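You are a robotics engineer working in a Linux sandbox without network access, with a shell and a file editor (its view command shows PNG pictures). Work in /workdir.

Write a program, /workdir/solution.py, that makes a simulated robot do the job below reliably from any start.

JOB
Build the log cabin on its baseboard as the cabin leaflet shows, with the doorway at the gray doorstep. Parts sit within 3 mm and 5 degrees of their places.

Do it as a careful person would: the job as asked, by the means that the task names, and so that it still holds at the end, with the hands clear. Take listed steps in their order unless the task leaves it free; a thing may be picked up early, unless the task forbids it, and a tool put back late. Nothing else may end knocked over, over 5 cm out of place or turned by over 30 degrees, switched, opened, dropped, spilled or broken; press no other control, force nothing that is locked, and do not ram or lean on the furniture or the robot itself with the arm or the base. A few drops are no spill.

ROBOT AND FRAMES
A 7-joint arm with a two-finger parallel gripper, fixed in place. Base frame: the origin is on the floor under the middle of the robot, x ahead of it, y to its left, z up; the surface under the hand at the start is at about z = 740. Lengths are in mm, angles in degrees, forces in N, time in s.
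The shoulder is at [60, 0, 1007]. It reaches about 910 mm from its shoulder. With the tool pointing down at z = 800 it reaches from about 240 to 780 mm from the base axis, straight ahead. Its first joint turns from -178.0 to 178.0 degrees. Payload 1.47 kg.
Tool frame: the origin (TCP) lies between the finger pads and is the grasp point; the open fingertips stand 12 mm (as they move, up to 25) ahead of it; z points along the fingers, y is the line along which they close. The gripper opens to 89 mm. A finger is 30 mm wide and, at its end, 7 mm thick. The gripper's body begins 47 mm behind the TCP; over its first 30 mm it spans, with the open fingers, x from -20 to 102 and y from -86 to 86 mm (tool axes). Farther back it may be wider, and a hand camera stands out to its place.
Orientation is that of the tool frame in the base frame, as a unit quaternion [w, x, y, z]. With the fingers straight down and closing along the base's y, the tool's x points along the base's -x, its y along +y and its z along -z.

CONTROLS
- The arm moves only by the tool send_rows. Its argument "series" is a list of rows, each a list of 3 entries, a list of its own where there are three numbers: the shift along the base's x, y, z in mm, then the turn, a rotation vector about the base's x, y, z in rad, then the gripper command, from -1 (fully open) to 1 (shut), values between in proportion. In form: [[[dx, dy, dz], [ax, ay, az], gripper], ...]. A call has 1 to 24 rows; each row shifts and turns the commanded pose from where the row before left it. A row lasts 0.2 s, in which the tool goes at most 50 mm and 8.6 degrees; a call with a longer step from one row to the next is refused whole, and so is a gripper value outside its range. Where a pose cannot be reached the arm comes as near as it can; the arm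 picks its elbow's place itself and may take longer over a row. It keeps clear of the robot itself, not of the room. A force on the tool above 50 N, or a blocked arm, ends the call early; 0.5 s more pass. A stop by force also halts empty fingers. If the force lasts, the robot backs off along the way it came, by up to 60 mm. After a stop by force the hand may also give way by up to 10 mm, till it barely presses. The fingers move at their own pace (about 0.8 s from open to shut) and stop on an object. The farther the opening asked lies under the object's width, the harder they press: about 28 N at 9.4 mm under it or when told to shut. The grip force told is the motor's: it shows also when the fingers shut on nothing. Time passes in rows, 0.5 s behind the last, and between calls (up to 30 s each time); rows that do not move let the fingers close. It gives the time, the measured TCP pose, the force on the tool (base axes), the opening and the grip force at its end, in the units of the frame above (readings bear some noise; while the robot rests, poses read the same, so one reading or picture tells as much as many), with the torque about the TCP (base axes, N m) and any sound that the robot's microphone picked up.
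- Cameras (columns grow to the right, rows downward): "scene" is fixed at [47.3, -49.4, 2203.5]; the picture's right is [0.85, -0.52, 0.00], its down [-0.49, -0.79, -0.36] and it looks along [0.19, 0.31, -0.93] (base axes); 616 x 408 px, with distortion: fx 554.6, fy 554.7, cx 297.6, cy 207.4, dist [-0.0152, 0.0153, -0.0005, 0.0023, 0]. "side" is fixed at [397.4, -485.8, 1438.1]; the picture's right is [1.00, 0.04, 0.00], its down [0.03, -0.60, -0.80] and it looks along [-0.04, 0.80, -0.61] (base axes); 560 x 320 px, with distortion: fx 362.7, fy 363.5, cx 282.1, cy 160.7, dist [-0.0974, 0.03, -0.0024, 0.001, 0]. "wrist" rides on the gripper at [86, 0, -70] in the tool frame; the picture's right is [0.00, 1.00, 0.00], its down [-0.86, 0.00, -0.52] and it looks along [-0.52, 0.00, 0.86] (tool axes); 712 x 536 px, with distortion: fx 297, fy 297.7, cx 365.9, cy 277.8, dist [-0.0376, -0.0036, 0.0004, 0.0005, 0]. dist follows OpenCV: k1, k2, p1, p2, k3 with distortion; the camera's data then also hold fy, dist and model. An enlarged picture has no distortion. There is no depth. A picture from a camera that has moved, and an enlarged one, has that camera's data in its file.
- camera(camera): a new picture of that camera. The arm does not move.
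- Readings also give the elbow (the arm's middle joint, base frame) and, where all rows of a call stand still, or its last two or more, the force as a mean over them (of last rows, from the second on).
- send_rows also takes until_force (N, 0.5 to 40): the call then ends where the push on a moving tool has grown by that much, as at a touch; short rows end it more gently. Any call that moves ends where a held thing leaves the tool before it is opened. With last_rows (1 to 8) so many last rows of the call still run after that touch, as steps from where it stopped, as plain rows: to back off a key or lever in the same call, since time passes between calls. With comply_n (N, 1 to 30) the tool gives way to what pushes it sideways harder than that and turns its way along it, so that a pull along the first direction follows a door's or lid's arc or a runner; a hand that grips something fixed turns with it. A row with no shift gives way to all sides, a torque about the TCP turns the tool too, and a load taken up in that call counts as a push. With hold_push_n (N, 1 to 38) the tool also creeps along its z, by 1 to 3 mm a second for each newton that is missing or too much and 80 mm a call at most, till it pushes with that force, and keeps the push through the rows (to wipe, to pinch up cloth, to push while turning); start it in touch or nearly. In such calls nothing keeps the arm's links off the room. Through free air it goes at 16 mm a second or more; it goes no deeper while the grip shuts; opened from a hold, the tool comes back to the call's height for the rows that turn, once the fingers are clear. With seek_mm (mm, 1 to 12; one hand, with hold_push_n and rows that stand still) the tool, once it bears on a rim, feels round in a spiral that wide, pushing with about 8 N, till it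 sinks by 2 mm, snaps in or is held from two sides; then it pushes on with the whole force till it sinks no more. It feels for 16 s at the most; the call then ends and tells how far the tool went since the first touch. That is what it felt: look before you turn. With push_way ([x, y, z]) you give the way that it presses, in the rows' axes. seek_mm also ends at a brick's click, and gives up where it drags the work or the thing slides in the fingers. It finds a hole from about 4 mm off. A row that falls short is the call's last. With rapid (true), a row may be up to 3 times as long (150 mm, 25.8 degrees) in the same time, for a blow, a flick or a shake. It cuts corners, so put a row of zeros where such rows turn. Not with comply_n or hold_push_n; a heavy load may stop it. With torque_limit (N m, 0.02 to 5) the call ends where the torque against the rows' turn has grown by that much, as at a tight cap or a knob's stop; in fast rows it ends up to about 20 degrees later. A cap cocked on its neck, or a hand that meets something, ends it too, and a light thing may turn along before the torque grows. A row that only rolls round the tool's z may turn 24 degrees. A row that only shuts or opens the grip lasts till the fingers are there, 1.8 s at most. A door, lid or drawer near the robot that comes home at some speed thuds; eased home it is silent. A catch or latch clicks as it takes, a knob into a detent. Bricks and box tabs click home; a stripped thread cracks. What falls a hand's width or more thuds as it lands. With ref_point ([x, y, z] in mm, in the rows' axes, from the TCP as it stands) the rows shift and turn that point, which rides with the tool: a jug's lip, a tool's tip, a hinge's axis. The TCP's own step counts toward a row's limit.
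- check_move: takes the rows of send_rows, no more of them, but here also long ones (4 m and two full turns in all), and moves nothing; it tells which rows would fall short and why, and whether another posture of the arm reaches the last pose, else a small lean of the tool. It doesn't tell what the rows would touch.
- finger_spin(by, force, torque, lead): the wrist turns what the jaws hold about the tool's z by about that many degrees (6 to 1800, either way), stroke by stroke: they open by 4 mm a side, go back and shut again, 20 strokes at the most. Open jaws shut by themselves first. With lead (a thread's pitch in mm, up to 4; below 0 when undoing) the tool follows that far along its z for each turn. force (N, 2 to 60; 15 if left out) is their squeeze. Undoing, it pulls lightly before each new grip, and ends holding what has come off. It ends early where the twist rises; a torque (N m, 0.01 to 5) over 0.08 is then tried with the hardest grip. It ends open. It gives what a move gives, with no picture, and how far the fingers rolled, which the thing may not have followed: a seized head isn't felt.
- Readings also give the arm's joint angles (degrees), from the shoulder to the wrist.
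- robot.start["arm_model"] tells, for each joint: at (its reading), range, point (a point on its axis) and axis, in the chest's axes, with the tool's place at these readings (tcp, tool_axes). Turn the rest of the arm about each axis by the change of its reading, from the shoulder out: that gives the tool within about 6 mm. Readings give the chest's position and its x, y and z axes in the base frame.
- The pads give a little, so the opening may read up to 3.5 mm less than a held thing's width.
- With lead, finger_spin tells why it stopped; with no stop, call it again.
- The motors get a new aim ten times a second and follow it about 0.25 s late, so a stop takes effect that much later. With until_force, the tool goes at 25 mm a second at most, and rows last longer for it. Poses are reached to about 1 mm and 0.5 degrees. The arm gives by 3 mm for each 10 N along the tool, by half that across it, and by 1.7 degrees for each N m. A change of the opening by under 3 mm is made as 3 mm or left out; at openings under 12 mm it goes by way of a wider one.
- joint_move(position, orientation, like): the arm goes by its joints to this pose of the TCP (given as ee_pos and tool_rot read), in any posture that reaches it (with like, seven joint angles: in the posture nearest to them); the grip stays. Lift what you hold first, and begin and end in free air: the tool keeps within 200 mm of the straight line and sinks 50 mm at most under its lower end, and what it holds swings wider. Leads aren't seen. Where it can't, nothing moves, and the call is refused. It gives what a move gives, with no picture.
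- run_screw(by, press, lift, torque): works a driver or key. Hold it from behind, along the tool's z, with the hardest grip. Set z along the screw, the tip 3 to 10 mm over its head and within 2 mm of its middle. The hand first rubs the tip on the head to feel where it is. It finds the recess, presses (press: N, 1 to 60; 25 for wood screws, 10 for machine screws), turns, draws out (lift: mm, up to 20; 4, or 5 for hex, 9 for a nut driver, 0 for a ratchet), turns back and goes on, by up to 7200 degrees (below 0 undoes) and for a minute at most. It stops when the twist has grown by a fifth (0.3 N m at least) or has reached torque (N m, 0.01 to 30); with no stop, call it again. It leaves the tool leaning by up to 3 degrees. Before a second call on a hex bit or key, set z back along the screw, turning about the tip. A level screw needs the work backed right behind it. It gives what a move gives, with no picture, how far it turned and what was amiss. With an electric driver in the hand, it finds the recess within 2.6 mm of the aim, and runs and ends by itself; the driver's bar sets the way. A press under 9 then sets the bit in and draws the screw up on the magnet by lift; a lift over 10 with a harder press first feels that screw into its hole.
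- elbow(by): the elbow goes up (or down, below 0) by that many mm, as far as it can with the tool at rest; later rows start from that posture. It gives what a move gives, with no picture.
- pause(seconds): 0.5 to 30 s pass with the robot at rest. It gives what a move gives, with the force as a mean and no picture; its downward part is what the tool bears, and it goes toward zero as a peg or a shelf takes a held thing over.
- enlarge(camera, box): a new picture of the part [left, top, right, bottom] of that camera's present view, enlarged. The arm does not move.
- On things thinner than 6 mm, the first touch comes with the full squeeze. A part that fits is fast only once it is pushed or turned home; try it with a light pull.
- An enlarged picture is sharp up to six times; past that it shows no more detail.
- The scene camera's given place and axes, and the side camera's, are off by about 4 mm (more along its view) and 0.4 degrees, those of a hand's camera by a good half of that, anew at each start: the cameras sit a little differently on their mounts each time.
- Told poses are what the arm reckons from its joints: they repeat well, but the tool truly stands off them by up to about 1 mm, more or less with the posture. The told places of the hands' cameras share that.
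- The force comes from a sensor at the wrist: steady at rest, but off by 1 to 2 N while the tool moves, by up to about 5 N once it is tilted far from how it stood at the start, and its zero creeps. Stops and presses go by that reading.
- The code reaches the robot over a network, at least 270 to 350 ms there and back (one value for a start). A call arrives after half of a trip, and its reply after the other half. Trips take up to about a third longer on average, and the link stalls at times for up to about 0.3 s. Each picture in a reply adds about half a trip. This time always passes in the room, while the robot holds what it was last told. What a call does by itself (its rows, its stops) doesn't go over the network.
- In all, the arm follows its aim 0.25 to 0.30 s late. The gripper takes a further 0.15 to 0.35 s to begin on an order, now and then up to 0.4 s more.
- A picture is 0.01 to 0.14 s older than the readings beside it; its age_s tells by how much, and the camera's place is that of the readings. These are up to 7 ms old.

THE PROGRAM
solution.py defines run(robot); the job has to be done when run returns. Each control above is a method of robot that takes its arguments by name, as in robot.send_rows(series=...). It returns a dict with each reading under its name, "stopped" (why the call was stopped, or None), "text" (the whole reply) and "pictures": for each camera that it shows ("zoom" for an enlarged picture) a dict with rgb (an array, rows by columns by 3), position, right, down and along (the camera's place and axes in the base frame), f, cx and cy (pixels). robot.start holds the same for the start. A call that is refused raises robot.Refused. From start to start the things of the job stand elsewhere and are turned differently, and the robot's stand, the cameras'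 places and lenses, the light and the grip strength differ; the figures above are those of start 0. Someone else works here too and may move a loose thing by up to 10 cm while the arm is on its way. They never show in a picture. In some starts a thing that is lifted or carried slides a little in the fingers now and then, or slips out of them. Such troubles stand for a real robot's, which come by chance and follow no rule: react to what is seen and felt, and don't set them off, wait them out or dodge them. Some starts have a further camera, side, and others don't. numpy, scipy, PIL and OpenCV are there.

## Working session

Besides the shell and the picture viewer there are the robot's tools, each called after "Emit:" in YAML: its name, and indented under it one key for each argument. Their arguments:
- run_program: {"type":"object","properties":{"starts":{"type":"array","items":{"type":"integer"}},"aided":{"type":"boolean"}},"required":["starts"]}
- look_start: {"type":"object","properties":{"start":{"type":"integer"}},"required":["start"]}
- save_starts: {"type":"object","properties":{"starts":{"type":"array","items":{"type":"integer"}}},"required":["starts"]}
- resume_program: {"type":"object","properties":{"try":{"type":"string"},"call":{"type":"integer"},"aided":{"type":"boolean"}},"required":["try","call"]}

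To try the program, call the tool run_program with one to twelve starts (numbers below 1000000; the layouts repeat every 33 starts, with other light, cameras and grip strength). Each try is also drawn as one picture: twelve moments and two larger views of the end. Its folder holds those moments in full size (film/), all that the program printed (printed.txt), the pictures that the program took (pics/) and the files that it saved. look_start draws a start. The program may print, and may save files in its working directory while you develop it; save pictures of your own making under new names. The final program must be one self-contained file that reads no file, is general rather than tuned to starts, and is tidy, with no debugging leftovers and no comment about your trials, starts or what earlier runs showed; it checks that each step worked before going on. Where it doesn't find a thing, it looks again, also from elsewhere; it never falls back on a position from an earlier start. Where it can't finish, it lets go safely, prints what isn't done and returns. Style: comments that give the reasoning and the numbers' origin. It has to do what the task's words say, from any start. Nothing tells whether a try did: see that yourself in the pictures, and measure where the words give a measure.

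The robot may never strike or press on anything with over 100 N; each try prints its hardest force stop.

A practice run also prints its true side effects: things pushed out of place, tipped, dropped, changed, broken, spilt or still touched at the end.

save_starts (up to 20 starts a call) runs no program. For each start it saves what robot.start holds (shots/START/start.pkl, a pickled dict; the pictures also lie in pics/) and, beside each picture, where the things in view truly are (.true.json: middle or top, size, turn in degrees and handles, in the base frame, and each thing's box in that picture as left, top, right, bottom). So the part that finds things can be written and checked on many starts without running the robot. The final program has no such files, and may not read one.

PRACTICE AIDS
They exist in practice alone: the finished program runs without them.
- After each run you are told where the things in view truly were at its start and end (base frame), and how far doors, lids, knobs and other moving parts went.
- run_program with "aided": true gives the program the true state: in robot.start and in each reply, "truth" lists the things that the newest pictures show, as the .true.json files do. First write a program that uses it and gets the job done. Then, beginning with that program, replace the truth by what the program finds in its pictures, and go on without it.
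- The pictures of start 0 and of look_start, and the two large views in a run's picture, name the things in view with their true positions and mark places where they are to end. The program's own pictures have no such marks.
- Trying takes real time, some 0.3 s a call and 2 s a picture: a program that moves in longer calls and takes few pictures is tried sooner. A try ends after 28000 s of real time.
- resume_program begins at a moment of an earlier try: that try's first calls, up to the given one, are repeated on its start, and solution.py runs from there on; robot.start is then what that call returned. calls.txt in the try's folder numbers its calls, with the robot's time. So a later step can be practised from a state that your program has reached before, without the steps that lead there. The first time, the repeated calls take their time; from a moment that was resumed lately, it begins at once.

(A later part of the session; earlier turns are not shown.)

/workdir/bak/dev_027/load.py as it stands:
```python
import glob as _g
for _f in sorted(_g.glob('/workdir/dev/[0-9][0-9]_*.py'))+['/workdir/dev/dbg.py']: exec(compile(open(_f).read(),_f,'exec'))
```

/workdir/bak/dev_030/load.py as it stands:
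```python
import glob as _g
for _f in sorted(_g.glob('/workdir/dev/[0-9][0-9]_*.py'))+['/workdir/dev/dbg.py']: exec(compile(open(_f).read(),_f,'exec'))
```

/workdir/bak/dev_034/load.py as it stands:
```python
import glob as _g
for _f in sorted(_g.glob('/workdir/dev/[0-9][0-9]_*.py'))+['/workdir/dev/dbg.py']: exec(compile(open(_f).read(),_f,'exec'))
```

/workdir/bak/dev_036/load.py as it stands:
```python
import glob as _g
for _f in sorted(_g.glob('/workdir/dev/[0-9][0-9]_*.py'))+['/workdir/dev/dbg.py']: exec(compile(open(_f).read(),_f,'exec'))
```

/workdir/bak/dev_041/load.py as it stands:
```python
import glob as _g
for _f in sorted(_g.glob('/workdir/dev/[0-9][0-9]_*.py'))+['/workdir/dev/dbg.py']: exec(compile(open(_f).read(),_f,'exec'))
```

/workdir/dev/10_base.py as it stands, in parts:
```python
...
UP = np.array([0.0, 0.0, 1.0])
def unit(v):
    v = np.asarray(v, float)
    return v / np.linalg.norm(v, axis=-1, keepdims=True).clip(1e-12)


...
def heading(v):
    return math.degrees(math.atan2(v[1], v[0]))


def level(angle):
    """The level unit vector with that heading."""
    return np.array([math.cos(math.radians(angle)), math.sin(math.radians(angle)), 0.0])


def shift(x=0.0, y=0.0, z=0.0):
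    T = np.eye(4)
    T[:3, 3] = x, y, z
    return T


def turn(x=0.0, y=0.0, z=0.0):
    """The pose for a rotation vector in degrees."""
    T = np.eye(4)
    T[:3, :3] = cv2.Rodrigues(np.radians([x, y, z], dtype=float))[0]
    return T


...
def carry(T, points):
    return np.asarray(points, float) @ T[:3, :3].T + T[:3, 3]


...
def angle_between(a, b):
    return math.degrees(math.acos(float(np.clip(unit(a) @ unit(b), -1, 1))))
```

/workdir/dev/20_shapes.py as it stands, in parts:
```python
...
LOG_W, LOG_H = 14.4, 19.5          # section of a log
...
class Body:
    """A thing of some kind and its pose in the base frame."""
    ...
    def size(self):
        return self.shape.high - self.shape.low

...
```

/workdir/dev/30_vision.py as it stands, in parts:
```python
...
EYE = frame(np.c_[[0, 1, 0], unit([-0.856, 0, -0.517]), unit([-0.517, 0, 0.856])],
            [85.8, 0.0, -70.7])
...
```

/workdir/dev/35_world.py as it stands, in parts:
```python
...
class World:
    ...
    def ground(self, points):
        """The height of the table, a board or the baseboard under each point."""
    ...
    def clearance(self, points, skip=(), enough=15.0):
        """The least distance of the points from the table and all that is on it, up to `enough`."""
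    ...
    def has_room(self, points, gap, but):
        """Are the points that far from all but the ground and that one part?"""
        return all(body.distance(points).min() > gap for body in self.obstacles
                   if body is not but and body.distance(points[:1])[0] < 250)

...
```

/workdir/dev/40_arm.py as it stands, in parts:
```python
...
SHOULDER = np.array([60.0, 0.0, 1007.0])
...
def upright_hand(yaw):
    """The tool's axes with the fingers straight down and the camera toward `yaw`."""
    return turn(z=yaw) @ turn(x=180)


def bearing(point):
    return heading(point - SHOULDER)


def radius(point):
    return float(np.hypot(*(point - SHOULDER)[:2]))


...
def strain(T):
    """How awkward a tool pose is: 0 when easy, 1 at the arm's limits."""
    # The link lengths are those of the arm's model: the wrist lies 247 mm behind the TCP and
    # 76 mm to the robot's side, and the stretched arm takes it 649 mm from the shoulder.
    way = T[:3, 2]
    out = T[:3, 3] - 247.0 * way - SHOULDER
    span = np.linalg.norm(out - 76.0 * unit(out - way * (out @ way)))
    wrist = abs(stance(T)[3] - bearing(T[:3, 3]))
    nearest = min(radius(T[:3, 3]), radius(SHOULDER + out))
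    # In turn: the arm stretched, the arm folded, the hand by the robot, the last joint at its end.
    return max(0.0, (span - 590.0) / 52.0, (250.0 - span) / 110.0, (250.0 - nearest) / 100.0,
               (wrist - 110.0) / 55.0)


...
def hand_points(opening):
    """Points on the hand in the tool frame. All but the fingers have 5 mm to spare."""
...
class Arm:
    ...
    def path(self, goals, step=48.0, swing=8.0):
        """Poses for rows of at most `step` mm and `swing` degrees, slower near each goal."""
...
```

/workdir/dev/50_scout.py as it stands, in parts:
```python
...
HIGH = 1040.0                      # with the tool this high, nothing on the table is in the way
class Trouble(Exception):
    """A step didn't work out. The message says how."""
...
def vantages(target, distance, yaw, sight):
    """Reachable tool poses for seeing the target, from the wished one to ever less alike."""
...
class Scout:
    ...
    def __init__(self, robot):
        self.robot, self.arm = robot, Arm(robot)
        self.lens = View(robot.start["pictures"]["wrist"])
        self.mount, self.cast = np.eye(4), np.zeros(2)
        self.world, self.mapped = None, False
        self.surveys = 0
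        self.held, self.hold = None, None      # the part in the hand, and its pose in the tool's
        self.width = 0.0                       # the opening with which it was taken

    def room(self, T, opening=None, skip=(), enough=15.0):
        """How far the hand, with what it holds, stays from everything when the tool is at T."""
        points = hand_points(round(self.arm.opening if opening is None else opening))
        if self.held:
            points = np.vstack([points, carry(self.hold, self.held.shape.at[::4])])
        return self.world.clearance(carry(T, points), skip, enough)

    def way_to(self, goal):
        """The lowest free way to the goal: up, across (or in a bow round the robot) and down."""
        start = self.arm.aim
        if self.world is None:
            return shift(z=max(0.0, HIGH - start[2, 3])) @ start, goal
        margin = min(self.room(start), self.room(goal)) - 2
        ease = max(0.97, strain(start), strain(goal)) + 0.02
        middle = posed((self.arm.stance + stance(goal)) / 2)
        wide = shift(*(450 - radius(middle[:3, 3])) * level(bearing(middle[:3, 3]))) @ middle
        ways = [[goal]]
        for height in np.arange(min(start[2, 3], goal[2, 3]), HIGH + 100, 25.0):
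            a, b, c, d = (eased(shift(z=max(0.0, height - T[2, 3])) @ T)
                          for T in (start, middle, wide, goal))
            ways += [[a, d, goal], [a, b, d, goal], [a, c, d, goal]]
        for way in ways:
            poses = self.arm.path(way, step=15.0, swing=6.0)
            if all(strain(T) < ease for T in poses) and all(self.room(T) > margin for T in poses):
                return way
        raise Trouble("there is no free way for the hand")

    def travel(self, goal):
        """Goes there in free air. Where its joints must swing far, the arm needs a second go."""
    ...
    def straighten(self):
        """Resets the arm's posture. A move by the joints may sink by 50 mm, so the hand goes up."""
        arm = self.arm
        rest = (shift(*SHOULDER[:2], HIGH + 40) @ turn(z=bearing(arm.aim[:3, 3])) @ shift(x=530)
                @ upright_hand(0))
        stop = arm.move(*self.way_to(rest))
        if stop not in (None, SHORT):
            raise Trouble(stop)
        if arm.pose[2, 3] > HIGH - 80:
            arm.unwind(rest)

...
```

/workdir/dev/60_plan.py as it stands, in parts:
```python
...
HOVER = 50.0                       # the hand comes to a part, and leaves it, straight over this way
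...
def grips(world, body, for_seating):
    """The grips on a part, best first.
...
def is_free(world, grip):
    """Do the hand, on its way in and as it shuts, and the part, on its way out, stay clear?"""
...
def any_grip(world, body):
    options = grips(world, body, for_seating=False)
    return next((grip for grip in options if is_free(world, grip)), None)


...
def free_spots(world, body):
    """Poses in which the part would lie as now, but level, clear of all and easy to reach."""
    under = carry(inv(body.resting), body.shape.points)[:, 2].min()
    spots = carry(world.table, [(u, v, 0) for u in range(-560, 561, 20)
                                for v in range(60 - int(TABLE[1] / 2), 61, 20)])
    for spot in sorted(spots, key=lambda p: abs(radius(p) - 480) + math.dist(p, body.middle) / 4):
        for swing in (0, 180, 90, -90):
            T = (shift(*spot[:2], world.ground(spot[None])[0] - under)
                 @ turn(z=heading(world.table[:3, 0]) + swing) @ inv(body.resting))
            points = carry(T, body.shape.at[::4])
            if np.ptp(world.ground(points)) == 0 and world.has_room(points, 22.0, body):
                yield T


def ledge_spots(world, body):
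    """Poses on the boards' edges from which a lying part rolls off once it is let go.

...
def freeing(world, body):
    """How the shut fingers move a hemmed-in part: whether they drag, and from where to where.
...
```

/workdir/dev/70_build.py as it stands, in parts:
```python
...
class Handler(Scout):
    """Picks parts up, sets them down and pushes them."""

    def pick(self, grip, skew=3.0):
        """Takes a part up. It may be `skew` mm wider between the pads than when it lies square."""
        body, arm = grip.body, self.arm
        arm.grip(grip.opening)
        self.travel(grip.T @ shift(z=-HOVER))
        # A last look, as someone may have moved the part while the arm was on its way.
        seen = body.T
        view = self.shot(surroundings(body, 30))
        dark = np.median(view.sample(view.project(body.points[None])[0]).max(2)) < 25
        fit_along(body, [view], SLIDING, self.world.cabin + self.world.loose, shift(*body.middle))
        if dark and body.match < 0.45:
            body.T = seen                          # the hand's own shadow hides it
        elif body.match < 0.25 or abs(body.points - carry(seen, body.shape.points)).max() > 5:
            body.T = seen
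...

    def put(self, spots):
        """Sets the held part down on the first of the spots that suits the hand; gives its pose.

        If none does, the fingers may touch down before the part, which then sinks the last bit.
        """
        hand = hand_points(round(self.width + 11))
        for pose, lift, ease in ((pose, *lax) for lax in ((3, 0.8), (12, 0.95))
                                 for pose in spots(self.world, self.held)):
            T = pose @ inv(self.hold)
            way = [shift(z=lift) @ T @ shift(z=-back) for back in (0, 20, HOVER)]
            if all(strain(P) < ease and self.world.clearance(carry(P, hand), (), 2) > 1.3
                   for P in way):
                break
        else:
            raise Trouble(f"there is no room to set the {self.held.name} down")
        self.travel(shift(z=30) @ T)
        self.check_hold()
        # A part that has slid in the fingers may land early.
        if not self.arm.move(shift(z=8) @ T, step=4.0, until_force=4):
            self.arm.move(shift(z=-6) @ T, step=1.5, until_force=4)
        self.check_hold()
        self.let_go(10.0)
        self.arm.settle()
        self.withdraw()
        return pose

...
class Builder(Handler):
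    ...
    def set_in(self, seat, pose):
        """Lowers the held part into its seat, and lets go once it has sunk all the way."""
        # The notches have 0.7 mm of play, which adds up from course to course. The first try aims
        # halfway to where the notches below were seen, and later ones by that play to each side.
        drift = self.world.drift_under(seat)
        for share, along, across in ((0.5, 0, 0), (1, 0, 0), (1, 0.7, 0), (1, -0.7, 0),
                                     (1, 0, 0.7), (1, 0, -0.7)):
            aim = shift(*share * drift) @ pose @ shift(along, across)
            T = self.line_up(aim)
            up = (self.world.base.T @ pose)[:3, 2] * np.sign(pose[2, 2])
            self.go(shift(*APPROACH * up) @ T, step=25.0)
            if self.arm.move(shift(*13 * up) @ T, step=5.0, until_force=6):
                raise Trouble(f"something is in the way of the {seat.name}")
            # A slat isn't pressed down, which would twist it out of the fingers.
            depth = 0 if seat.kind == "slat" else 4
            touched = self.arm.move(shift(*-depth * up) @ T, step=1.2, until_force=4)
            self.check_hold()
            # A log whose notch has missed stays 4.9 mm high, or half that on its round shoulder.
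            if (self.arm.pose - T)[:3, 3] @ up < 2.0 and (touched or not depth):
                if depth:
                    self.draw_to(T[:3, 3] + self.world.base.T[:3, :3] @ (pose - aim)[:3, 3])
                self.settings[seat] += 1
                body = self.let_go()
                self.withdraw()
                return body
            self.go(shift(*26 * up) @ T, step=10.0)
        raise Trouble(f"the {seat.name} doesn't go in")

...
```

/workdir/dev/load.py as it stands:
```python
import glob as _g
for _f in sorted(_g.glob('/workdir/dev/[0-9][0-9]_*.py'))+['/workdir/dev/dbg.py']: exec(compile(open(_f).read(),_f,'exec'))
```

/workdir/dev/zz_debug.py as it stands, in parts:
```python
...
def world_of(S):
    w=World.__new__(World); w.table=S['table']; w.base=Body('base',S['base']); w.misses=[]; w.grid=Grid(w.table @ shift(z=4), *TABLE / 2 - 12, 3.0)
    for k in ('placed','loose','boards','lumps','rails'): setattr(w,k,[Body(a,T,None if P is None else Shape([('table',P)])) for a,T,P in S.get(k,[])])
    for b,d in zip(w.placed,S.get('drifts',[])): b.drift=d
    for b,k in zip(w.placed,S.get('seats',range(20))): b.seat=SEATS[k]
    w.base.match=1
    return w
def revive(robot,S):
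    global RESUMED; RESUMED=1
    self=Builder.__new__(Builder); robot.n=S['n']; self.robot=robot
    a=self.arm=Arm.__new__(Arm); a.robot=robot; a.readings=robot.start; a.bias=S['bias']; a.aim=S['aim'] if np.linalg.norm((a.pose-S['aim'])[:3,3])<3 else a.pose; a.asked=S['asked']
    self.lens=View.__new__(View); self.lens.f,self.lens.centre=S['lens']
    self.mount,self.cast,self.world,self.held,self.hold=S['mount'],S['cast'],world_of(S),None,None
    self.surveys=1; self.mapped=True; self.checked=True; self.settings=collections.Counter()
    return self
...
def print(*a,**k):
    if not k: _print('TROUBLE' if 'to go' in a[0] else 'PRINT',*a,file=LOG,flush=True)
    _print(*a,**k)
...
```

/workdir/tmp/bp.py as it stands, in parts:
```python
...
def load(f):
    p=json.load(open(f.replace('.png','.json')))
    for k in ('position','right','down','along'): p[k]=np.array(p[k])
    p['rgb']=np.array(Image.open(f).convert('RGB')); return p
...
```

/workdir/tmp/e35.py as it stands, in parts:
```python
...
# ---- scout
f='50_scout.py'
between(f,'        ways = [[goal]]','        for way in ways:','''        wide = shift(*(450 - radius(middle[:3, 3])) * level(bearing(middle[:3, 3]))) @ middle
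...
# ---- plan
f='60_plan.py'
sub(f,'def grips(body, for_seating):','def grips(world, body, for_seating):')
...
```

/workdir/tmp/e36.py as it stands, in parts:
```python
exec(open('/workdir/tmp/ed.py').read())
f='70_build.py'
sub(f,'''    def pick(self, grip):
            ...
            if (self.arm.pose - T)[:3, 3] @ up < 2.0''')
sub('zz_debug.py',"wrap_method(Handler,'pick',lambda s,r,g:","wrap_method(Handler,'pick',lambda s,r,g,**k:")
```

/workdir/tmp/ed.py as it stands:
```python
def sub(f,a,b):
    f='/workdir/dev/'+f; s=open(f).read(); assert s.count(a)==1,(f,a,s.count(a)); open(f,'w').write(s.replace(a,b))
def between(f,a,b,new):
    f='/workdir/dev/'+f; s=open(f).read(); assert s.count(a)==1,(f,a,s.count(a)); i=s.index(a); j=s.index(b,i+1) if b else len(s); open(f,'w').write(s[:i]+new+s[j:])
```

```bash
cd /workdir; python3 - <<'EOF'
exec(open('/workdir/tmp/ed.py').read())
sub('40_arm.py','''    # In turn: the arm stretched, the arm folded, the hand by the robot, the last joint at its end.
    return max(0.0, (span - 590.0) / 52.0, (250.0 - span) / 110.0, (250.0 - nearest) / 100.0,
               (wrist - 110.0) / 55.0)
''','''    # In turn: the arm stretched, the arm folded, the hand by the robot, the last joint at its end,
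    # and the elbow by the robot's mast, which it meets when swung 107 degrees to the left.
    return max(0.0, (span - 590.0) / 52.0, (250.0 - span) / 110.0, (250.0 - nearest) / 100.0,
               (wrist - 110.0) / 55.0, (heading(out) - 85.0) / 20.0)
''')
sub('50_scout.py','''        margin = min(self.room(start), self.room(goal)) - 2
''','''        wished = min(self.room(start), self.room(goal)) - 2
''')
sub('50_scout.py','''        for way in ways:
            poses = self.arm.path(way, step=15.0, swing=6.0)
''','''        for margin, way in itertools.product((wished, min(wished, 2.5)), ways):
            poses = self.arm.path(way, step=15.0, swing=6.0)
''')
sub('50_scout.py','''        rest = (shift(*SHOULDER[:2], HIGH + 40) @ turn(z=bearing(arm.aim[:3, 3])) @ shift(x=530)
                @ upright_hand(0))
''','''        ahead = min(bearing(arm.aim[:3, 3]), 85.0)
        rest = shift(*SHOULDER[:2], HIGH + 40) @ turn(z=ahead) @ shift(x=530) @ upright_hand(0)
''')
sub('60_plan.py','''            if np.ptp(world.ground(points)) == 0 and world.has_room(points, 22.0, body):
                yield T
''','''            if np.ptp(world.ground(points)) == 0 and world.has_room(points, 22.0, body):
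                # An upright part is to go to its seat from there, by one of the best grips.
                best = itertools.islice(grips(world, Body(body.kind, T), for_seating=True), 12)
                if not body.upright or any(is_free(world, grip) for grip in best):
                    yield T
''')
between('70_build.py','''    def put(self, spots):''','''        self.travel(shift(z=30) @ T)
''','''    def put(self, spots):
        """Sets the held part down on the first of the spots that suits the hand; gives its pose.

        A spot that has just been used has led nowhere, and is passed over. If none is left, it
        will do, and the fingers may touch down before the part, which then sinks the last bit.
        """
        world, hand = self.world, hand_points(round(self.width + 11))
        for pose, lift, ease, used in ((pose, *lax) for lax in ((3, 0.8, self.used), (12, 0.95, ()))
                                       for pose in spots(world, self.held)):
            T = pose @ inv(self.hold)
            way = [shift(z=lift) @ T @ shift(z=-back) for back in (0, 20, HOVER)]
            if all(math.dist(pose[:3, 3], spot) > 25 for spot in used) and all(
                    strain(P) < ease and world.clearance(carry(P, hand), (), 2) > 1.3 for P in way):
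                break
        else:
            raise Trouble(f"there is no room to set the {self.held.name} down")
        self.used.append(pose[:3, 3])
''')
sub('70_build.py','''    """Picks parts up, sets them down and pushes them."""

''','''    """Picks parts up, sets them down and pushes them."""

    def __init__(self, robot):
        super().__init__(robot)
        self.width = 0.0           # the opening with which the held part was taken
        self.used = []             # where parts were set down since the last one went to its seat

''')
sub('50_scout.py','''        self.width = 0.0                       # the opening with which it was taken
''','')
sub('70_build.py','''                self.settings[seat] += 1
''','''                self.settings[seat] += 1
                self.used.clear()
''')
sub('zz_debug.py',"self.surveys=1;","self.surveys=1; self.used=[];")
EOF
sed -n 66,95p dev/70_build.py; python3 tmp/t57.py | sed -n 4p; python3 tmp/t44.py 041_start66 041_start71 041_start69 036_start19 041_start70 027_start28
```

```text
    def put(self, spots):
        """Sets the held part down on the first of the spots that suits the hand; gives its pose.

        A spot that has just been used has led nowhere, and is passed over. If none is left, it
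        will do, and the fingers may touch down before the part, which then sinks the last bit.
        """
        world, hand = self.world, hand_points(round(self.width + 11))
        for pose, lift, ease, used in ((pose, *lax) for lax in ((3, 0.8, self.used), (12, 0.95, ()))
                                       for pose in spots(world, self.held)):
            T = pose @ inv(self.hold)
            way = [shift(z=lift) @ T @ shift(z=-back) for back in (0, 20, HOVER)]
            if all(math.dist(pose[:3, 3], spot) > 25 for spot in used) and all(
                    strain(P) < ease and world.clearance(carry(P, hand), (), 2) > 1.3 for P in way):
                break
        else:
            raise Trouble(f"there is no room to set the {self.held.name} down")
        self.used.append(pose[:3, 3])
        self.travel(shift(z=30) @ T)
        self.check_hold()
        # A part that has slid in the fingers may land early.
        if not self.arm.move(shift(z=8) @ T, step=4.0, until_force=4):
            self.arm.move(shift(z=-6) @ T, step=1.5, until_force=4)
        self.check_hold()
        self.let_go(10.0)
        self.arm.settle()
        self.withdraw()
        return pose

    def shove(self, start, *way):
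3
041_start66 100 0
041_start71 100 0
041_start69 100 0
036_start19 100 0
041_start70 100 0
027_start28 100 0
```

```bash
cd /workdir; cat > tmp/t58.py <<'EOF'
exec(open('/workdir/dev/load.py').read())
import sys
for run in sys.argv[1:]:
    w=world_of(sorted(glob.glob('runs/%s/s*.pkl'%run))[0])
    for b in list(w.loose):
        if bearing(b.middle)>96:
            b.match=.7
            sg=next((g for g in grips(w,b,True) if is_free(w,g)),None) if b.upright else None
            g=sg or any_grip(w,b)
            out=''
            try:
                v=[next(vantages(b.middle,170+.6*b.size[0],bearing(b.middle),unit(s*0.36*level(heading(b.T[:3,0])+90)-UP))) for s in (1,-1)]
                out='views apart %.0f'%angle_between(*[carry(T,EYE[:3,3])-b.middle for T in v])
            except StopIteration: out='NO VIEW'
            print(run,b.kind,'bearing %.0f r %.0f'%(bearing(b.middle),radius(b.middle)),'seat' if sg else 'any' if g else 'NONE','lean %.0f'%angle_between(g.T[:3,2],-UP) if g else '',out)
# a log anywhere at the left end of the table
w=world_of(sorted(glob.glob('runs/027_start28/s*.pkl'))[0]); w.loose=[]; w.boards=[]; w.rails=[]
for u in (-600,-560,-520,-480):
    row=[]
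    for v in (-280,-220,-150,-80):
        p=carry(w.table,[u,v,LOG_H/2]); ok=''
        for yaw in range(0,180,30):
            b=Body('end',shift(*p)@turn(z=yaw)); b.match=.7; w.loose=[b]
            ok+='g' if any_grip(w,b) else 'f' if freeing(w,b) else '-'
        row.append('b%.0f r%.0f %s'%(bearing(p),radius(p),ok))
    print(u,row)
EOF
time python3 tmp/t58.py 027_start28 034_start3 036_start19 035_start8 041_start66 041_start69 041_start74 041_start67 036_start20 027_start13
```

```text
027_start28 end bearing 98 r 680 seat lean 0 views apart 39
027_start28 end bearing 101 r 654 seat lean 0 views apart 29
027_start28 end bearing 107 r 715 seat lean 13 views apart 28
034_start3 end bearing 99 r 669 seat lean 0 views apart 40
034_start3 end bearing 105 r 617 seat lean 10 views apart 44
034_start3 end bearing 102 r 642 seat lean 0 views apart 30
034_start3 end bearing 96 r 499 seat lean 0 views apart 40
036_start19 end bearing 101 r 656 seat lean 0 views apart 29
036_start19 end bearing 102 r 746 NONE  views apart 21
035_start8 end bearing 97 r 602 seat lean 0 views apart 39
035_start8 end bearing 104 r 603 seat lean 0 views apart 28
041_start66 end bearing 103 r 586 seat lean 0 views apart 29
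041_start66 end bearing 98 r 613 seat lean 0 views apart 39
041_start69 end bearing 98 r 670 seat lean 0 views apart 40
041_start69 end bearing 105 r 618 seat lean 10 views apart 44
041_start69 end bearing 102 r 643 seat lean 0 views apart 30
041_start69 end bearing 96 r 500 seat lean 0 views apart 40
041_start74 end bearing 104 r 604 seat lean 0 views apart 28
041_start74 end bearing 97 r 603 seat lean 0 views apart 39
041_start67 end bearing 99 r 472 any lean 15 views apart 27
036_start20 end bearing 97 r 684 seat lean 0 views apart 33
036_start20 end bearing 100 r 658 seat lean 0 views apart 39
036_start20 end bearing 98 r 771 seat lean 11 views apart 30
027_start13 end bearing 102 r 510 any lean 15 views apart 28
-600 ['b115 r811 g----g', 'b111 r833 g---gg', 'b107 r864 ----gg', 'b103 r899 ---gg-']
-560 ['b114 r774 g----g', 'b110 r797 g---gg', 'b106 r829 ---ggg', 'b102 r865 ---ggg']
-520 ['b113 r736 gg--gg', 'b109 r761 gggggg', 'b104 r794 gggggg', 'b100 r832 --gggg']
-480 ['b112 r699 gggggg', 'b108 r725 gggggg', 'b103 r760 gggggg', 'b99 r800 gggggg']
real	2m23.253s
user	2m23.121s
sys	0m0.081s
```

```bash
cd /workdir; wc -l dev/*.py; cat dev/40_arm.py
```

```text
    86 dev/10_base.py
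   210 dev/20_shapes.py
    50 dev/25_seats.py
   249 dev/30_vision.py
   517 dev/35_world.py
   178 dev/40_arm.py
   252 dev/50_scout.py
   279 dev/60_plan.py
   378 dev/70_build.py
    37 dev/dbg.py
    20 dev/e1.py
    34 dev/e2.py
    34 dev/e3.py
    20 dev/e4.py
    19 dev/e5.py
    23 dev/e6.py
    55 dev/e7.py
     2 dev/load.py
    46 dev/xlib.py
   123 dev/zz_debug.py
  2612 total
# ---------------------------------------------------------------- the arm

SHOULDER = np.array([60.0, 0.0, 1007.0])
FULL_OPEN = 89.0
SHORT = "the arm fell short"


def upright_hand(yaw):
    """The tool's axes with the fingers straight down and the camera toward `yaw`."""
    return turn(z=yaw) @ turn(x=180)


def bearing(point):
    return heading(point - SHOULDER)


def radius(point):
    return float(np.hypot(*(point - SHOULDER)[:2]))


def stance(T, wrist=None):
    """A tool pose as x, y, z, yaw and lean (a level rotation vector), to be blended linearly.

    The yaw is unwrapped as the last joint needs it, whose zero has the camera
    pointing away from the robot. That joint's reading settles the doubtful half turn.
    """
    axis = np.cross(-UP, T[:3, 2])
    lean = unit(axis) * angle_between(-UP, T[:3, 2])
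    ahead = bearing(T[:3, 3]) - (0.0 if wrist is None else wrist)
    yaw = ahead + wrap(heading((turn(*-lean) @ T)[:3, 0]) - ahead)
    return np.r_[T[:3, 3], yaw, lean[:2]]


def posed(s):
    return shift(*s[:3]) @ turn(s[4], s[5]) @ upright_hand(s[3])


def strain(T):
    """How awkward a tool pose is: 0 when easy, 1 at the arm's limits."""
    # The link lengths are those of the arm's model: the wrist lies 247 mm behind the TCP and
    # 76 mm to the robot's side, and the stretched arm takes it 649 mm from the shoulder.
    way = T[:3, 2]
    out = T[:3, 3] - 247.0 * way - SHOULDER
    span = np.linalg.norm(out - 76.0 * unit(out - way * (out @ way)))
    wrist = abs(stance(T)[3] - bearing(T[:3, 3]))
    nearest = min(radius(T[:3, 3]), radius(SHOULDER + out))
    # In turn: the arm stretched, the arm folded, the hand by the robot, the last joint at its end,
    # and the elbow by the robot's mast, which it meets when swung 107 degrees to the left.
    return max(0.0, (span - 590.0) / 52.0, (250.0 - span) / 110.0, (250.0 - nearest) / 100.0,
               (wrist - 110.0) / 55.0, (heading(out) - 85.0) / 20.0)


def shell(x0, x1, y0, y1, z0, z1, step):
    """Points on the faces of a box."""
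    lines = [np.linspace(a, b, math.ceil(abs(b - a) / step) + 1)
             for a, b in ((x0, x1), (y0, y1), (z0, z1))]
    points = np.stack(np.meshgrid(*lines), -1).reshape(-1, 3)
    return points[((points == [x0, y0, z0]) | (points == [x1, y1, z1])).any(1)]


@functools.lru_cache(None)
def hand_points(opening):
    """Points on the hand in the tool frame. All but the fingers have 5 mm to spare."""
    tip, half = tip_ahead(opening), opening / 2
    # A finger is 7 mm thick at its end and 32 mm at its joint, 60 mm farther back.
    fingers = [(x, side * (half + share * (7 + 0.42 * back)), tip - back)
               for x in (-15, -7.5, 0, 7.5, 15) for side in (-1, 1) for share in (0, 0.5, 1)
               for back in (0, 2.5, 5, 8, 12, 16, 21, 28, 36, 44)]
    return np.vstack([fingers,
                      shell(-25, 25, -half - 46, half + 46, -90, tip - 50, 12),     # linkage
                      shell(-43, 43, -62, 62, -150, -77, 16),                       # housing
                      shell(60, 107, -28, 28, -150, -50, 14),                       # camera
                      shell(-67, 55, -55, 55, -310, -95, 28)])                      # wrist


class Arm:
    """Moves the tool along straight, eased legs and keeps the newest readings."""

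    def __init__(self, robot):
        self.robot, self.readings = robot, robot.start
        self.asked = FULL_OPEN
        # The pose readings are biased against the told place of the hand's camera.
        # Everything is measured by that camera, so its pictures set the bias.
        self.bias = np.zeros(6)
        # Rows add up on the commanded pose, which the tool misses by some 0.3 mm at random.
        self.aim = self.pose
        self.agree_with(View(robot.start["pictures"]["wrist"]), 1.0)

    @property
    def pose(self):
        w, x, y, z = self.readings["tool_rot"]
        axes = turn(*self.bias[3:])[:3, :3] @ Rotation.from_quat([x, y, z, w]).as_matrix()
        return frame(axes, self.readings["ee_pos"] + self.bias[:3])

    @property
    def opening(self):
        return self.readings["opening"]

    @property
    def stance(self):
        return stance(self.aim, self.readings["joint angles"][6])

    def agree_with(self, view, share=0.15):
        before = self.pose
        self.bias += share * np.r_[(view.tool - before)[:3, 3], twist(view.tool @ inv(before))[3:]]
        self.aim = self.pose @ inv(before) @ self.aim

    def _rows(self, poses):
        grip = float(np.clip(1 - 2 * self.asked / FULL_OPEN, -1, 1))
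        return [[(b[:3, 3] - a[:3, 3]).tolist(),
                 Rotation.from_matrix(b[:3, :3] @ a[:3, :3].T).as_rotvec().tolist(), grip]
                for a, b in zip([self.aim] + poses, poses)]

    def send(self, poses, **options):
        """Goes through the poses, one for each row. Returns why it was stopped, or None."""
        for first in range(0, len(poses), 24):
            batch = poses[first:first + 24]
            self.readings = self.robot.send_rows(series=self._rows(batch), **options)
            self.aim = batch[-1]
            if self.readings["stopped"] or "out of reach" in self.readings["text"]:
                self.aim = self.pose
                return self.readings["stopped"] or SHORT
        for _ in range(4):
            if np.linalg.norm((self.pose - self.aim)[:3, 3]) < 4:
                return None
            self.readings = self.robot.pause(seconds=0.5)      # the arm lags on fast swings
        self.aim = self.pose
        return SHORT

    def path(self, goals, step=48.0, swing=8.0):
        """Poses for rows of at most `step` mm and `swing` degrees, slower near each goal."""
        poses, a = [], self.stance
        for goal in goals:
            b = stance(goal)
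            rows = max(np.linalg.norm((b - a)[:3]) / step,
                       np.linalg.norm((b - a)[3:]) * 1.05 / swing)
            count = math.ceil(rows + 1.2) if rows > 0.3 else 1
            pace = np.minimum(1.0, np.minimum(np.arange(count), np.arange(count)[::-1]) * 0.6 + 0.4)
            poses += [posed(a + (b - a) * share) for share in pace.cumsum() / pace.sum()]
            a = b
        return poses

    def move(self, *goals, step=48.0, swing=8.0, **options):
        return self.send(self.path(goals, step, swing), **options)

    def settle(self, share=0.2):
        """Waits in free air till the tool is at rest, and learns where rows really lead."""
        for _ in range(5):
            before = self.pose
            self.readings = self.robot.pause(seconds=0.5)
            if np.linalg.norm(twist(inv(before) @ self.pose)) < 0.6:
                break
        self.aim = blend(self.aim, self.pose, share)

    @property
    def winding(self):
        """Rows let joints 1 and 3 drift against each other, till one of them comes to its end."""
        return abs(self.readings["joint angles"][2])

    def raise_elbow(self):
        if self.winding > 35:
            self.readings = self.robot.elbow(by=200)
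            self.aim = blend(self.aim, self.pose, 0.5)

    def unwind(self, T):
        """Goes by the joints to a pose in free air, in a posture like that of the start."""
        ahead = bearing(T[:3, 3])
        x, y, z, w = Rotation.from_matrix(T[:3, :3]).as_quat()
        self.readings = self.robot.joint_move(
            position=T[:3, 3].tolist(), orientation=[w, x, y, z],
            like=[ahead, 0.0, 0.0, 100.0, 0.0, 80.0, ahead - stance(T)[3]])
        self.aim = self.pose

    def grip(self, opening):
        self.asked = opening
        self.send([self.aim])
```

```bash
cd /workdir; cat dev/60_plan.py; cat tmp/t58.py
```

```text
# ---------------------------------------------------------------- grips and ways

HOVER = 50.0                       # the hand comes to a part, and leaves it, straight over this way
APPROACH = 36.0                    # from so high a part is lowered into its seat: nearly two logs
FINGER_W = 30.0
PUSH_GAP = 6.0                     # so far behind a part the fingers come down to push it
OVERHANG = 2.5                     # how far past a ledge the middle of a part's weight is let go


class Grip:
    """A way to take a part across its section, and the opening to come with."""

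    def __init__(self, body, tool, hold, width, opening):
        self.body, self.width, self.opening = body, width, opening
        self.tool = tool           # the tool's pose in the part's frame
        self.hold = hold           # the part's pose in the tool frame, once the pads have shut

    @property
    def T(self):
        return self.body.T @ self.tool


def grips(world, body, for_seating):
    """The grips on a part, best first.

    For seating, the pads lie flat on the part, and its end (a doorway log's notched one) lies
    45 to 97 mm ahead, where the camera measures it well.
    """
    half = body.size[0] / 2
    best = {"door": -13.0}.get(body.kind, max(0.0, half - 88))
    stations = [best + s * gap for gap in (0, 5, 10, 18, 30, 45, 62, 80) for s in (-1, 1)][1:]
    rises = {"slat": (1.5, 2.5), "gable": (13.0, 22.0)}.get(body.kind, (2.5, 6.0, 10.5))
    if not body.upright:
        rises = (2.5, 6.0)
        if body.kind == "gable":                               # foot to apex, or foot to lip
            rises, stations = (2.5, 6.0, 10.5), (0, -7, 7, -half - 1, half + 1)
    pitches = (0, -10, 10, -20, 20) if for_seating else (0, -15, 15, -30, 30, -45, 45)
    rolls = (0,) if for_seating else (0, -10, 10, -20, 20)
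    if not for_seating and abs((body.T @ body.resting)[2, 1]) > 0.4:
        rolls += (-40, 40)                                     # it leans, so the pads must turn it
    spares = (12.0, 6.0) if body.match > 0.55 else (20.0, 12.0, 6.0)
    # A doorway log is short enough to be taken by its ends too.
    flips = (0, 180, 90, 270) if body.kind == "door" and not for_seating else (0, 180)
    options = itertools.product(flips, stations, rises, pitches, rolls, spares)

    def cost(option):
        flip, along, rise, pitch, roll, spare = option
        return (abs(along - best) / 20 + rises.index(rise) + abs(pitch) / 15 + abs(roll) / 5
                + 1.5 * spares.index(spare) + wrists[flip] / 200 + flip % 180 / 20
                + 6 * failures[flip, along])

    frames = {flip: body.resting @ turn(z=flip) for flip in flips}
    wrists = {flip: abs(wrap(heading((body.T @ F)[:3, 0]) - bearing(body.middle)))
              for flip, F in frames.items()}
    # Where a grip has failed, something unseen may be in the way.
    failures = {(flip, along): sum(math.dist(carry(body.T @ F, [along, 0, 0])[:2], miss[:2, 3]) < 25
                                   for miss in world.misses)
                for flip, F in frames.items() for along in stations}
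    sections = {}
    for flip, along, rise, pitch, roll, spare in sorted(options, key=cost):
        if abs(along) > (13 if flip % 180 else half + 1) or for_seating and (
                not 45 <= half - along <= 97 or body.kind == "door" and flip):
            continue
        if (flip, along) not in sections:
            points = carry(inv(frames[flip]), body.shape.at)
            across = points[abs(points[:, 0] - along) < 15, 1]
            sections[flip, along] = across.min(), across.max(), points[:, 2].min()
        low, high, under = sections[flip, along]
        # `rise` is the height of the fingertips' lowest corner over the part's underside.
        height = under + rise + 15 * abs(math.sin(math.radians(pitch))) \
            + (high - low) / 2 * abs(math.sin(math.radians(roll)))
        tips = frames[flip] @ shift(along, (low + high) / 2, height)
        hand = turn(y=pitch) @ turn(x=180) @ shift(z=-tip_ahead(high - low))
        tool = tips @ turn(x=roll) @ hand
        # Each pad has to reach 3 mm down a side of the part.
        x, y, z = carry(inv(tool), body.shape.at).T
        pinched = y[(abs(x) < 14) & (z < tip_ahead(high - low) - 3)]
        if min(pinched.max(initial=0), -pinched.min(initial=0)) > (high - low) / 2 - 2:
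            # Rolled pads may or may not turn the part with them, so half of the roll is assumed.
            yield Grip(body, tool, inv(tips @ turn(x=roll / 2) @ hand), high - low,
                       min(FULL_OPEN, high - low + spare + 0.4 * abs(roll)))


def is_free(world, grip):
    """Do the hand, on its way in and as it shuts, and the part, on its way out, stay clear?"""
    body, hand = grip.body, hand_points(round(grip.opening))
    way = [grip.T @ shift(z=-back) for back in (0, 12, 28, HOVER)]
    return (all(world.clearance(carry(T, hand), (), 2) >= 1.3 for T in way)
            and world.clearance(carry(grip.T, hand_points(round(grip.width))), [body], 2) >= 1.3
            and all(world.clearance(carry(T @ inv(grip.tool), body.shape.at[::4]), [body], 2) > 0
                    for T in way[1:])
            and max(strain(way[0]), strain(way[-1])) < 0.95
            and all(abs(twist(inv(miss) @ grip.T)).max() > 8 for miss in world.misses))


def any_grip(world, body):
    options = grips(world, body, for_seating=False)
    return next((grip for grip in options if is_free(world, grip)), None)


def is_near(world, body, seat):
    """Does the part lie in its seat, or a slat at least in line with it?"""
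    offs = [twist(inv(world.base.T @ seat.T @ twin) @ body.T) for twin in TWINS[seat.kind]]
    limits = [30 if seat.kind == "slat" else 4, 4, 4, 10, 5, 5]
    return any((abs(off) < limits).all() for off in offs)


def seating(world, seat, grip):
    """The pose, in the baseboard's frame, in which a part so gripped can be let go; or None."""
    hand = hand_points(round(grip.width + 8))
    for entry in seat.entries:
        over = shift(*APPROACH * (world.base.T @ entry)[:3, 2])
        poses = [entry @ twin for twin in TWINS[seat.kind]]
        tools = [(world.base.T @ pose @ inv(grip.hold), pose) for pose in poses]
        for T, pose in sorted(tools, key=lambda pair: strain(pair[0])):
            if T[2, 2] < -0.7 and max(strain(T), strain(over @ T)) < 0.95 and all(
                    world.clearance(carry(T @ shift(z=-back), hand), [grip.body], 2) > 0.4
                    for back in (0, 10, 25)):
                return pose
    return None


def free_spots(world, body):
    """Poses in which the part would lie as now, but level, clear of all and easy to reach."""
    under = carry(inv(body.resting), body.shape.points)[:, 2].min()
    spots = carry(world.table, [(u, v, 0) for u in range(-560, 561, 20)
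                                for v in range(60 - int(TABLE[1] / 2), 61, 20)])
    for spot in sorted(spots, key=lambda p: abs(radius(p) - 480) + math.dist(p, body.middle) / 4):
        for swing in (0, 180, 90, -90):
            T = (shift(*spot[:2], world.ground(spot[None])[0] - under)
                 @ turn(z=heading(world.table[:3, 0]) + swing) @ inv(body.resting))
            points = carry(T, body.shape.at[::4])
            if np.ptp(world.ground(points)) == 0 and world.has_room(points, 22.0, body):
                # An upright part is to go to its seat from there, by one of the best grips.
                best = itertools.islice(grips(world, Body(body.kind, T), for_seating=True), 12)
                if not body.upright or any(is_free(world, grip) for grip in best):
                    yield T


def ledge_spots(world, body):
    """Poses on the boards' edges from which a lying part rolls off once it is let go.

    The 9 mm drop gives a log a quarter turn; a gable, whose foot is to overhang, stays leaning
    on the edge.
    """
    lying = inv(body.resting)
    low = carry(lying, body.shape.points).min(0)
    weight = carry(lying, body.shape.weight)
    spots = []
    for board, yaw, flip in itertools.product(world.boards, (0, 90, 180, 270), (0, 180)):
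        pose = turn(z=flip) @ shift(0, -weight[1], -low[2]) @ lying
        if body.kind != "gable" or pose[1, 2] > 0:
            half = abs(carry(turn(z=yaw), board.shape.high))
            reach = half[0] + 0.6 * low[0]
            for along in np.arange(-reach, reach, 15.0):
                edge = board.T @ turn(z=yaw) @ shift(along, -half[1] - OVERHANG, BOARD_H)
                beyond = max(0.0, abs(along) - low[0] + 5 - half[0])   # past the board's corner
                spots.append((abs(radius(edge[:3, 3]) - 480) + 15 * beyond, edge, pose))
    for _, edge, pose in sorted(spots, key=lambda spot: spot[0]):
        points = carry(pose, body.shape.at[::4])
        swept = carry(edge, np.vstack([points, points - [0, 16, 5], points - [0, 32, 5]]))
        if not (world.on_table(swept, 10) and world.has_room(swept, 12.0, body)):
            continue
        way = righting(edge @ pose) if body.kind == "gable" else ()
        if all(strain(T) < 0.8 and world.clearance(carry(T, hand_points(0)), (), 2) > 1.3
               for T in way):
            yield edge @ pose


def pushing(*frames):
    """Tool poses that have the shut fingers' narrow side at each frame, facing along its x."""
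    ways = [[T @ shift(-FINGER_W / 2, 0, tip_ahead(0)) @ upright_hand(yaw) for T in frames]
            for yaw in (0, 180)]
    return min(ways, key=lambda way: max(map(strain, way)))


def righting(T):
    """The way on which the shut fingers stand up a gable that was let go on a ledge.

    As the gable rises round the ledge, its foot's upper edge goes from 25 mm before the ledge
    and 13 mm up, first inward and then steeply down. The fingers follow that edge, which would
    jam if it had to slide along them.
    """
    weight = carry(T, SHAPES["gable"].weight) - (GABLE_W / 2 + BOARD_H) * UP
    ledge = shift(*weight) @ turn(z=heading(T[:3, 2])) @ shift(x=OVERHANG)
    return pushing(*(ledge @ shift(-gap, 0, height)
                     for gap, height in ((40, 10), (19, 9.5), (16, 2.5), (13, 2.5))))


def nudges(world, body, seat, past):
    """The ways on which the shut fingers push a gable or slat along to its seat, or so far past.

    Across the roof a slat goes with the gables, so these are held to less than half the tolerance.
    """
    error = (body.T - world.base.T @ seat.T)[:3, 3]
    gables = [(other, 2.0, 0) for other in SEATS if other.kind == "gable"]
    jobs = {"gable": [(seat, 1.3, past)], "slat": gables + [(seat, 1.6, past)]}
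    for pushed, limit, beyond in jobs.get(seat.kind, ()):
        place = world.base.T @ pushed.T
        off = error @ place[:3, 0]
        if abs(off) > limit:
            end = (shift(*place[:3, 3]) @ turn(z=heading(-off * place[:3, 0]))
                   @ shift(SHAPES[pushed.kind].low[0], 0, -4))
            yield pushing(end @ shift(x=-abs(off) - PUSH_GAP), end @ shift(x=beyond))


def pushes(body):
    """Headings, and tool poses from which the shut fingers could push a part that way."""
    for lean, aside, rise, yaw, way in itertools.product(
            (0, -20, 20), (0, -4, 4), (3.0, 10.5), (90, -90, 0, 180), (90, 270, 0, 180)):
        ahead = heading(body.T[:3, 0]) + way
        points = carry(turn(z=-ahead) @ body.T, body.shape.at)
        tail = points[points[:, 0] < points[:, 0].min() + (8 if way % 180 else 3)]
        behind = PUSH_GAP + (7 if yaw % 180 else FINGER_W / 2)
        if rise < np.ptp(tail[:, 2]) - 2.8:
            tips = shift(tail[:, 0].min() - behind, tail[:, 1].mean() + aside,
                         tail[:, 2].min() + rise)
            yield ahead, (turn(z=ahead) @ tips @ turn(x=lean) @ shift(z=tip_ahead(0))
                          @ upright_hand(yaw))


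def drags(body):
    """Headings, and tool poses from which the shut fingers could come down on a part to drag it."""
    top = shift(*body.middle[:2], body.points[:, 2].max() + 4) @ turn(z=heading(body.T[:3, 0]))
    ways = [90, 270] + [way + slant for slant in (0, -6, 6, -15, 15, -35, 35) for way in (0, 180)]
    for lean, station, yaw, way in itertools.product(
            (0, -12, 12, -24, 24), (0, -0.25, 0.25, -0.45, 0.45), (0, 180), ways):
        yield heading(body.T[:3, 0]) + way, (top @ shift(x=station * body.size[0]) @ turn(x=lean)
                                             @ shift(z=tip_ahead(0)) @ upright_hand(yaw))


def freeing(world, body):
    """How the shut fingers move a hemmed-in part: whether they drag, and from where to where.

    They go as far as it takes for a grip or else, off the baseboard, to where it has most room.
    """
    here = body.T
    # A sample of the grips is enough, and one that is found so has some room to spare.
    sample = list(grips(world, body, for_seating=False))
    sample = sample[::1 + len(sample) // 400]

    @functools.lru_cache(None)
    def outcome(ahead, distance):
        """None if the part can't go so far; else 1000 if it can be gripped there, or its room."""
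        points = carry(turn(z=-ahead) @ here, body.shape.at)
        points = points[points[:, 2] > points[:, 2].min() + 3]
        if world.raised(body):                 # only its nose can run into something
            points = points[points[:, 0] > points[:, 0].max() - 10]
        gaps = [world.clearance(carry(turn(z=ahead) @ shift(x=gone), points), [body], 2)
                for gone in range(0, distance + 1, 5)]
        # The part may brush along what it lies against.
        if min(gaps) < min(0.0, gaps[0]) - 1.5 or not world.on_table(
                body.middle + distance * level(ahead), 40):
            return None
        body.T = shift(*distance * level(ahead)) @ here
        worth = 1000 if any(is_free(world, grip) for grip in sample) else world.room_round(body)
        body.T = here
        return worth

    best = world.room_round(body) + 2 if not world.on_base(body) else 999, None
    ways = [(False, PUSH_GAP + 3, *way) for way in pushes(body)]
    ways += [(True, 0, *way) for way in drags(body) if not world.raised(body)]
    for drag, slack, ahead, start in ways:
        if strain(start) > 0.9 or any(
                world.clearance(carry(start @ shift(z=-back), hand_points(0)), (), 2) < 1
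                for back in (0, 20, HOVER)):
            continue
        for distance in (10, 20, 30, 45, 60, 80, 100, 120, 140):
            end = shift(*(distance + slack) * level(ahead)) @ start
            if (strain(end) > 0.9 or world.clearance(carry(end, hand_points(0)), [body], 2) < 0
                    or outcome(ahead, distance) is None):
                break
            if outcome(ahead, distance) > best[0]:
                best = outcome(ahead, distance), (drag, start, end)
            if best[0] == 1000:
                return best[1]
    return best[1]


exec(open('/workdir/dev/load.py').read())
import sys
for run in sys.argv[1:]:
    w=world_of(sorted(glob.glob('runs/%s/s*.pkl'%run))[0])
    for b in list(w.loose):
        if bearing(b.middle)>96:
            b.match=.7
            sg=next((g for g in grips(w,b,True) if is_free(w,g)),None) if b.upright else None
            g=sg or any_grip(w,b)
            out=''
            try:
                v=[next(vantages(b.middle,170+.6*b.size[0],bearing(b.middle),unit(s*0.36*level(heading(b.T[:3,0])+90)-UP))) for s in (1,-1)]
                out='views apart %.0f'%angle_between(*[carry(T,EYE[:3,3])-b.middle for T in v])
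            except StopIteration: out='NO VIEW'
            print(run,b.kind,'bearing %.0f r %.0f'%(bearing(b.middle),radius(b.middle)),'seat' if sg else 'any' if g else 'NONE','lean %.0f'%angle_between(g.T[:3,2],-UP) if g else '',out)
# a log anywhere at the left end of the table
w=world_of(sorted(glob.glob('runs/027_start28/s*.pkl'))[0]); w.loose=[]; w.boards=[]; w.rails=[]
for u in (-600,-560,-520,-480):
    row=[]
    for v in (-280,-220,-150,-80):
        p=carry(w.table,[u,v,LOG_H/2]); ok=''
        for yaw in range(0,180,30):
            b=Body('end',shift(*p)@turn(z=yaw)); b.match=.7; w.loose=[b]
            ok+='g' if any_grip(w,b) else 'f' if freeing(w,b) else '-'
        row.append('b%.0f r%.0f %s'%(bearing(p),radius(p),ok))
    print(u,row)
```

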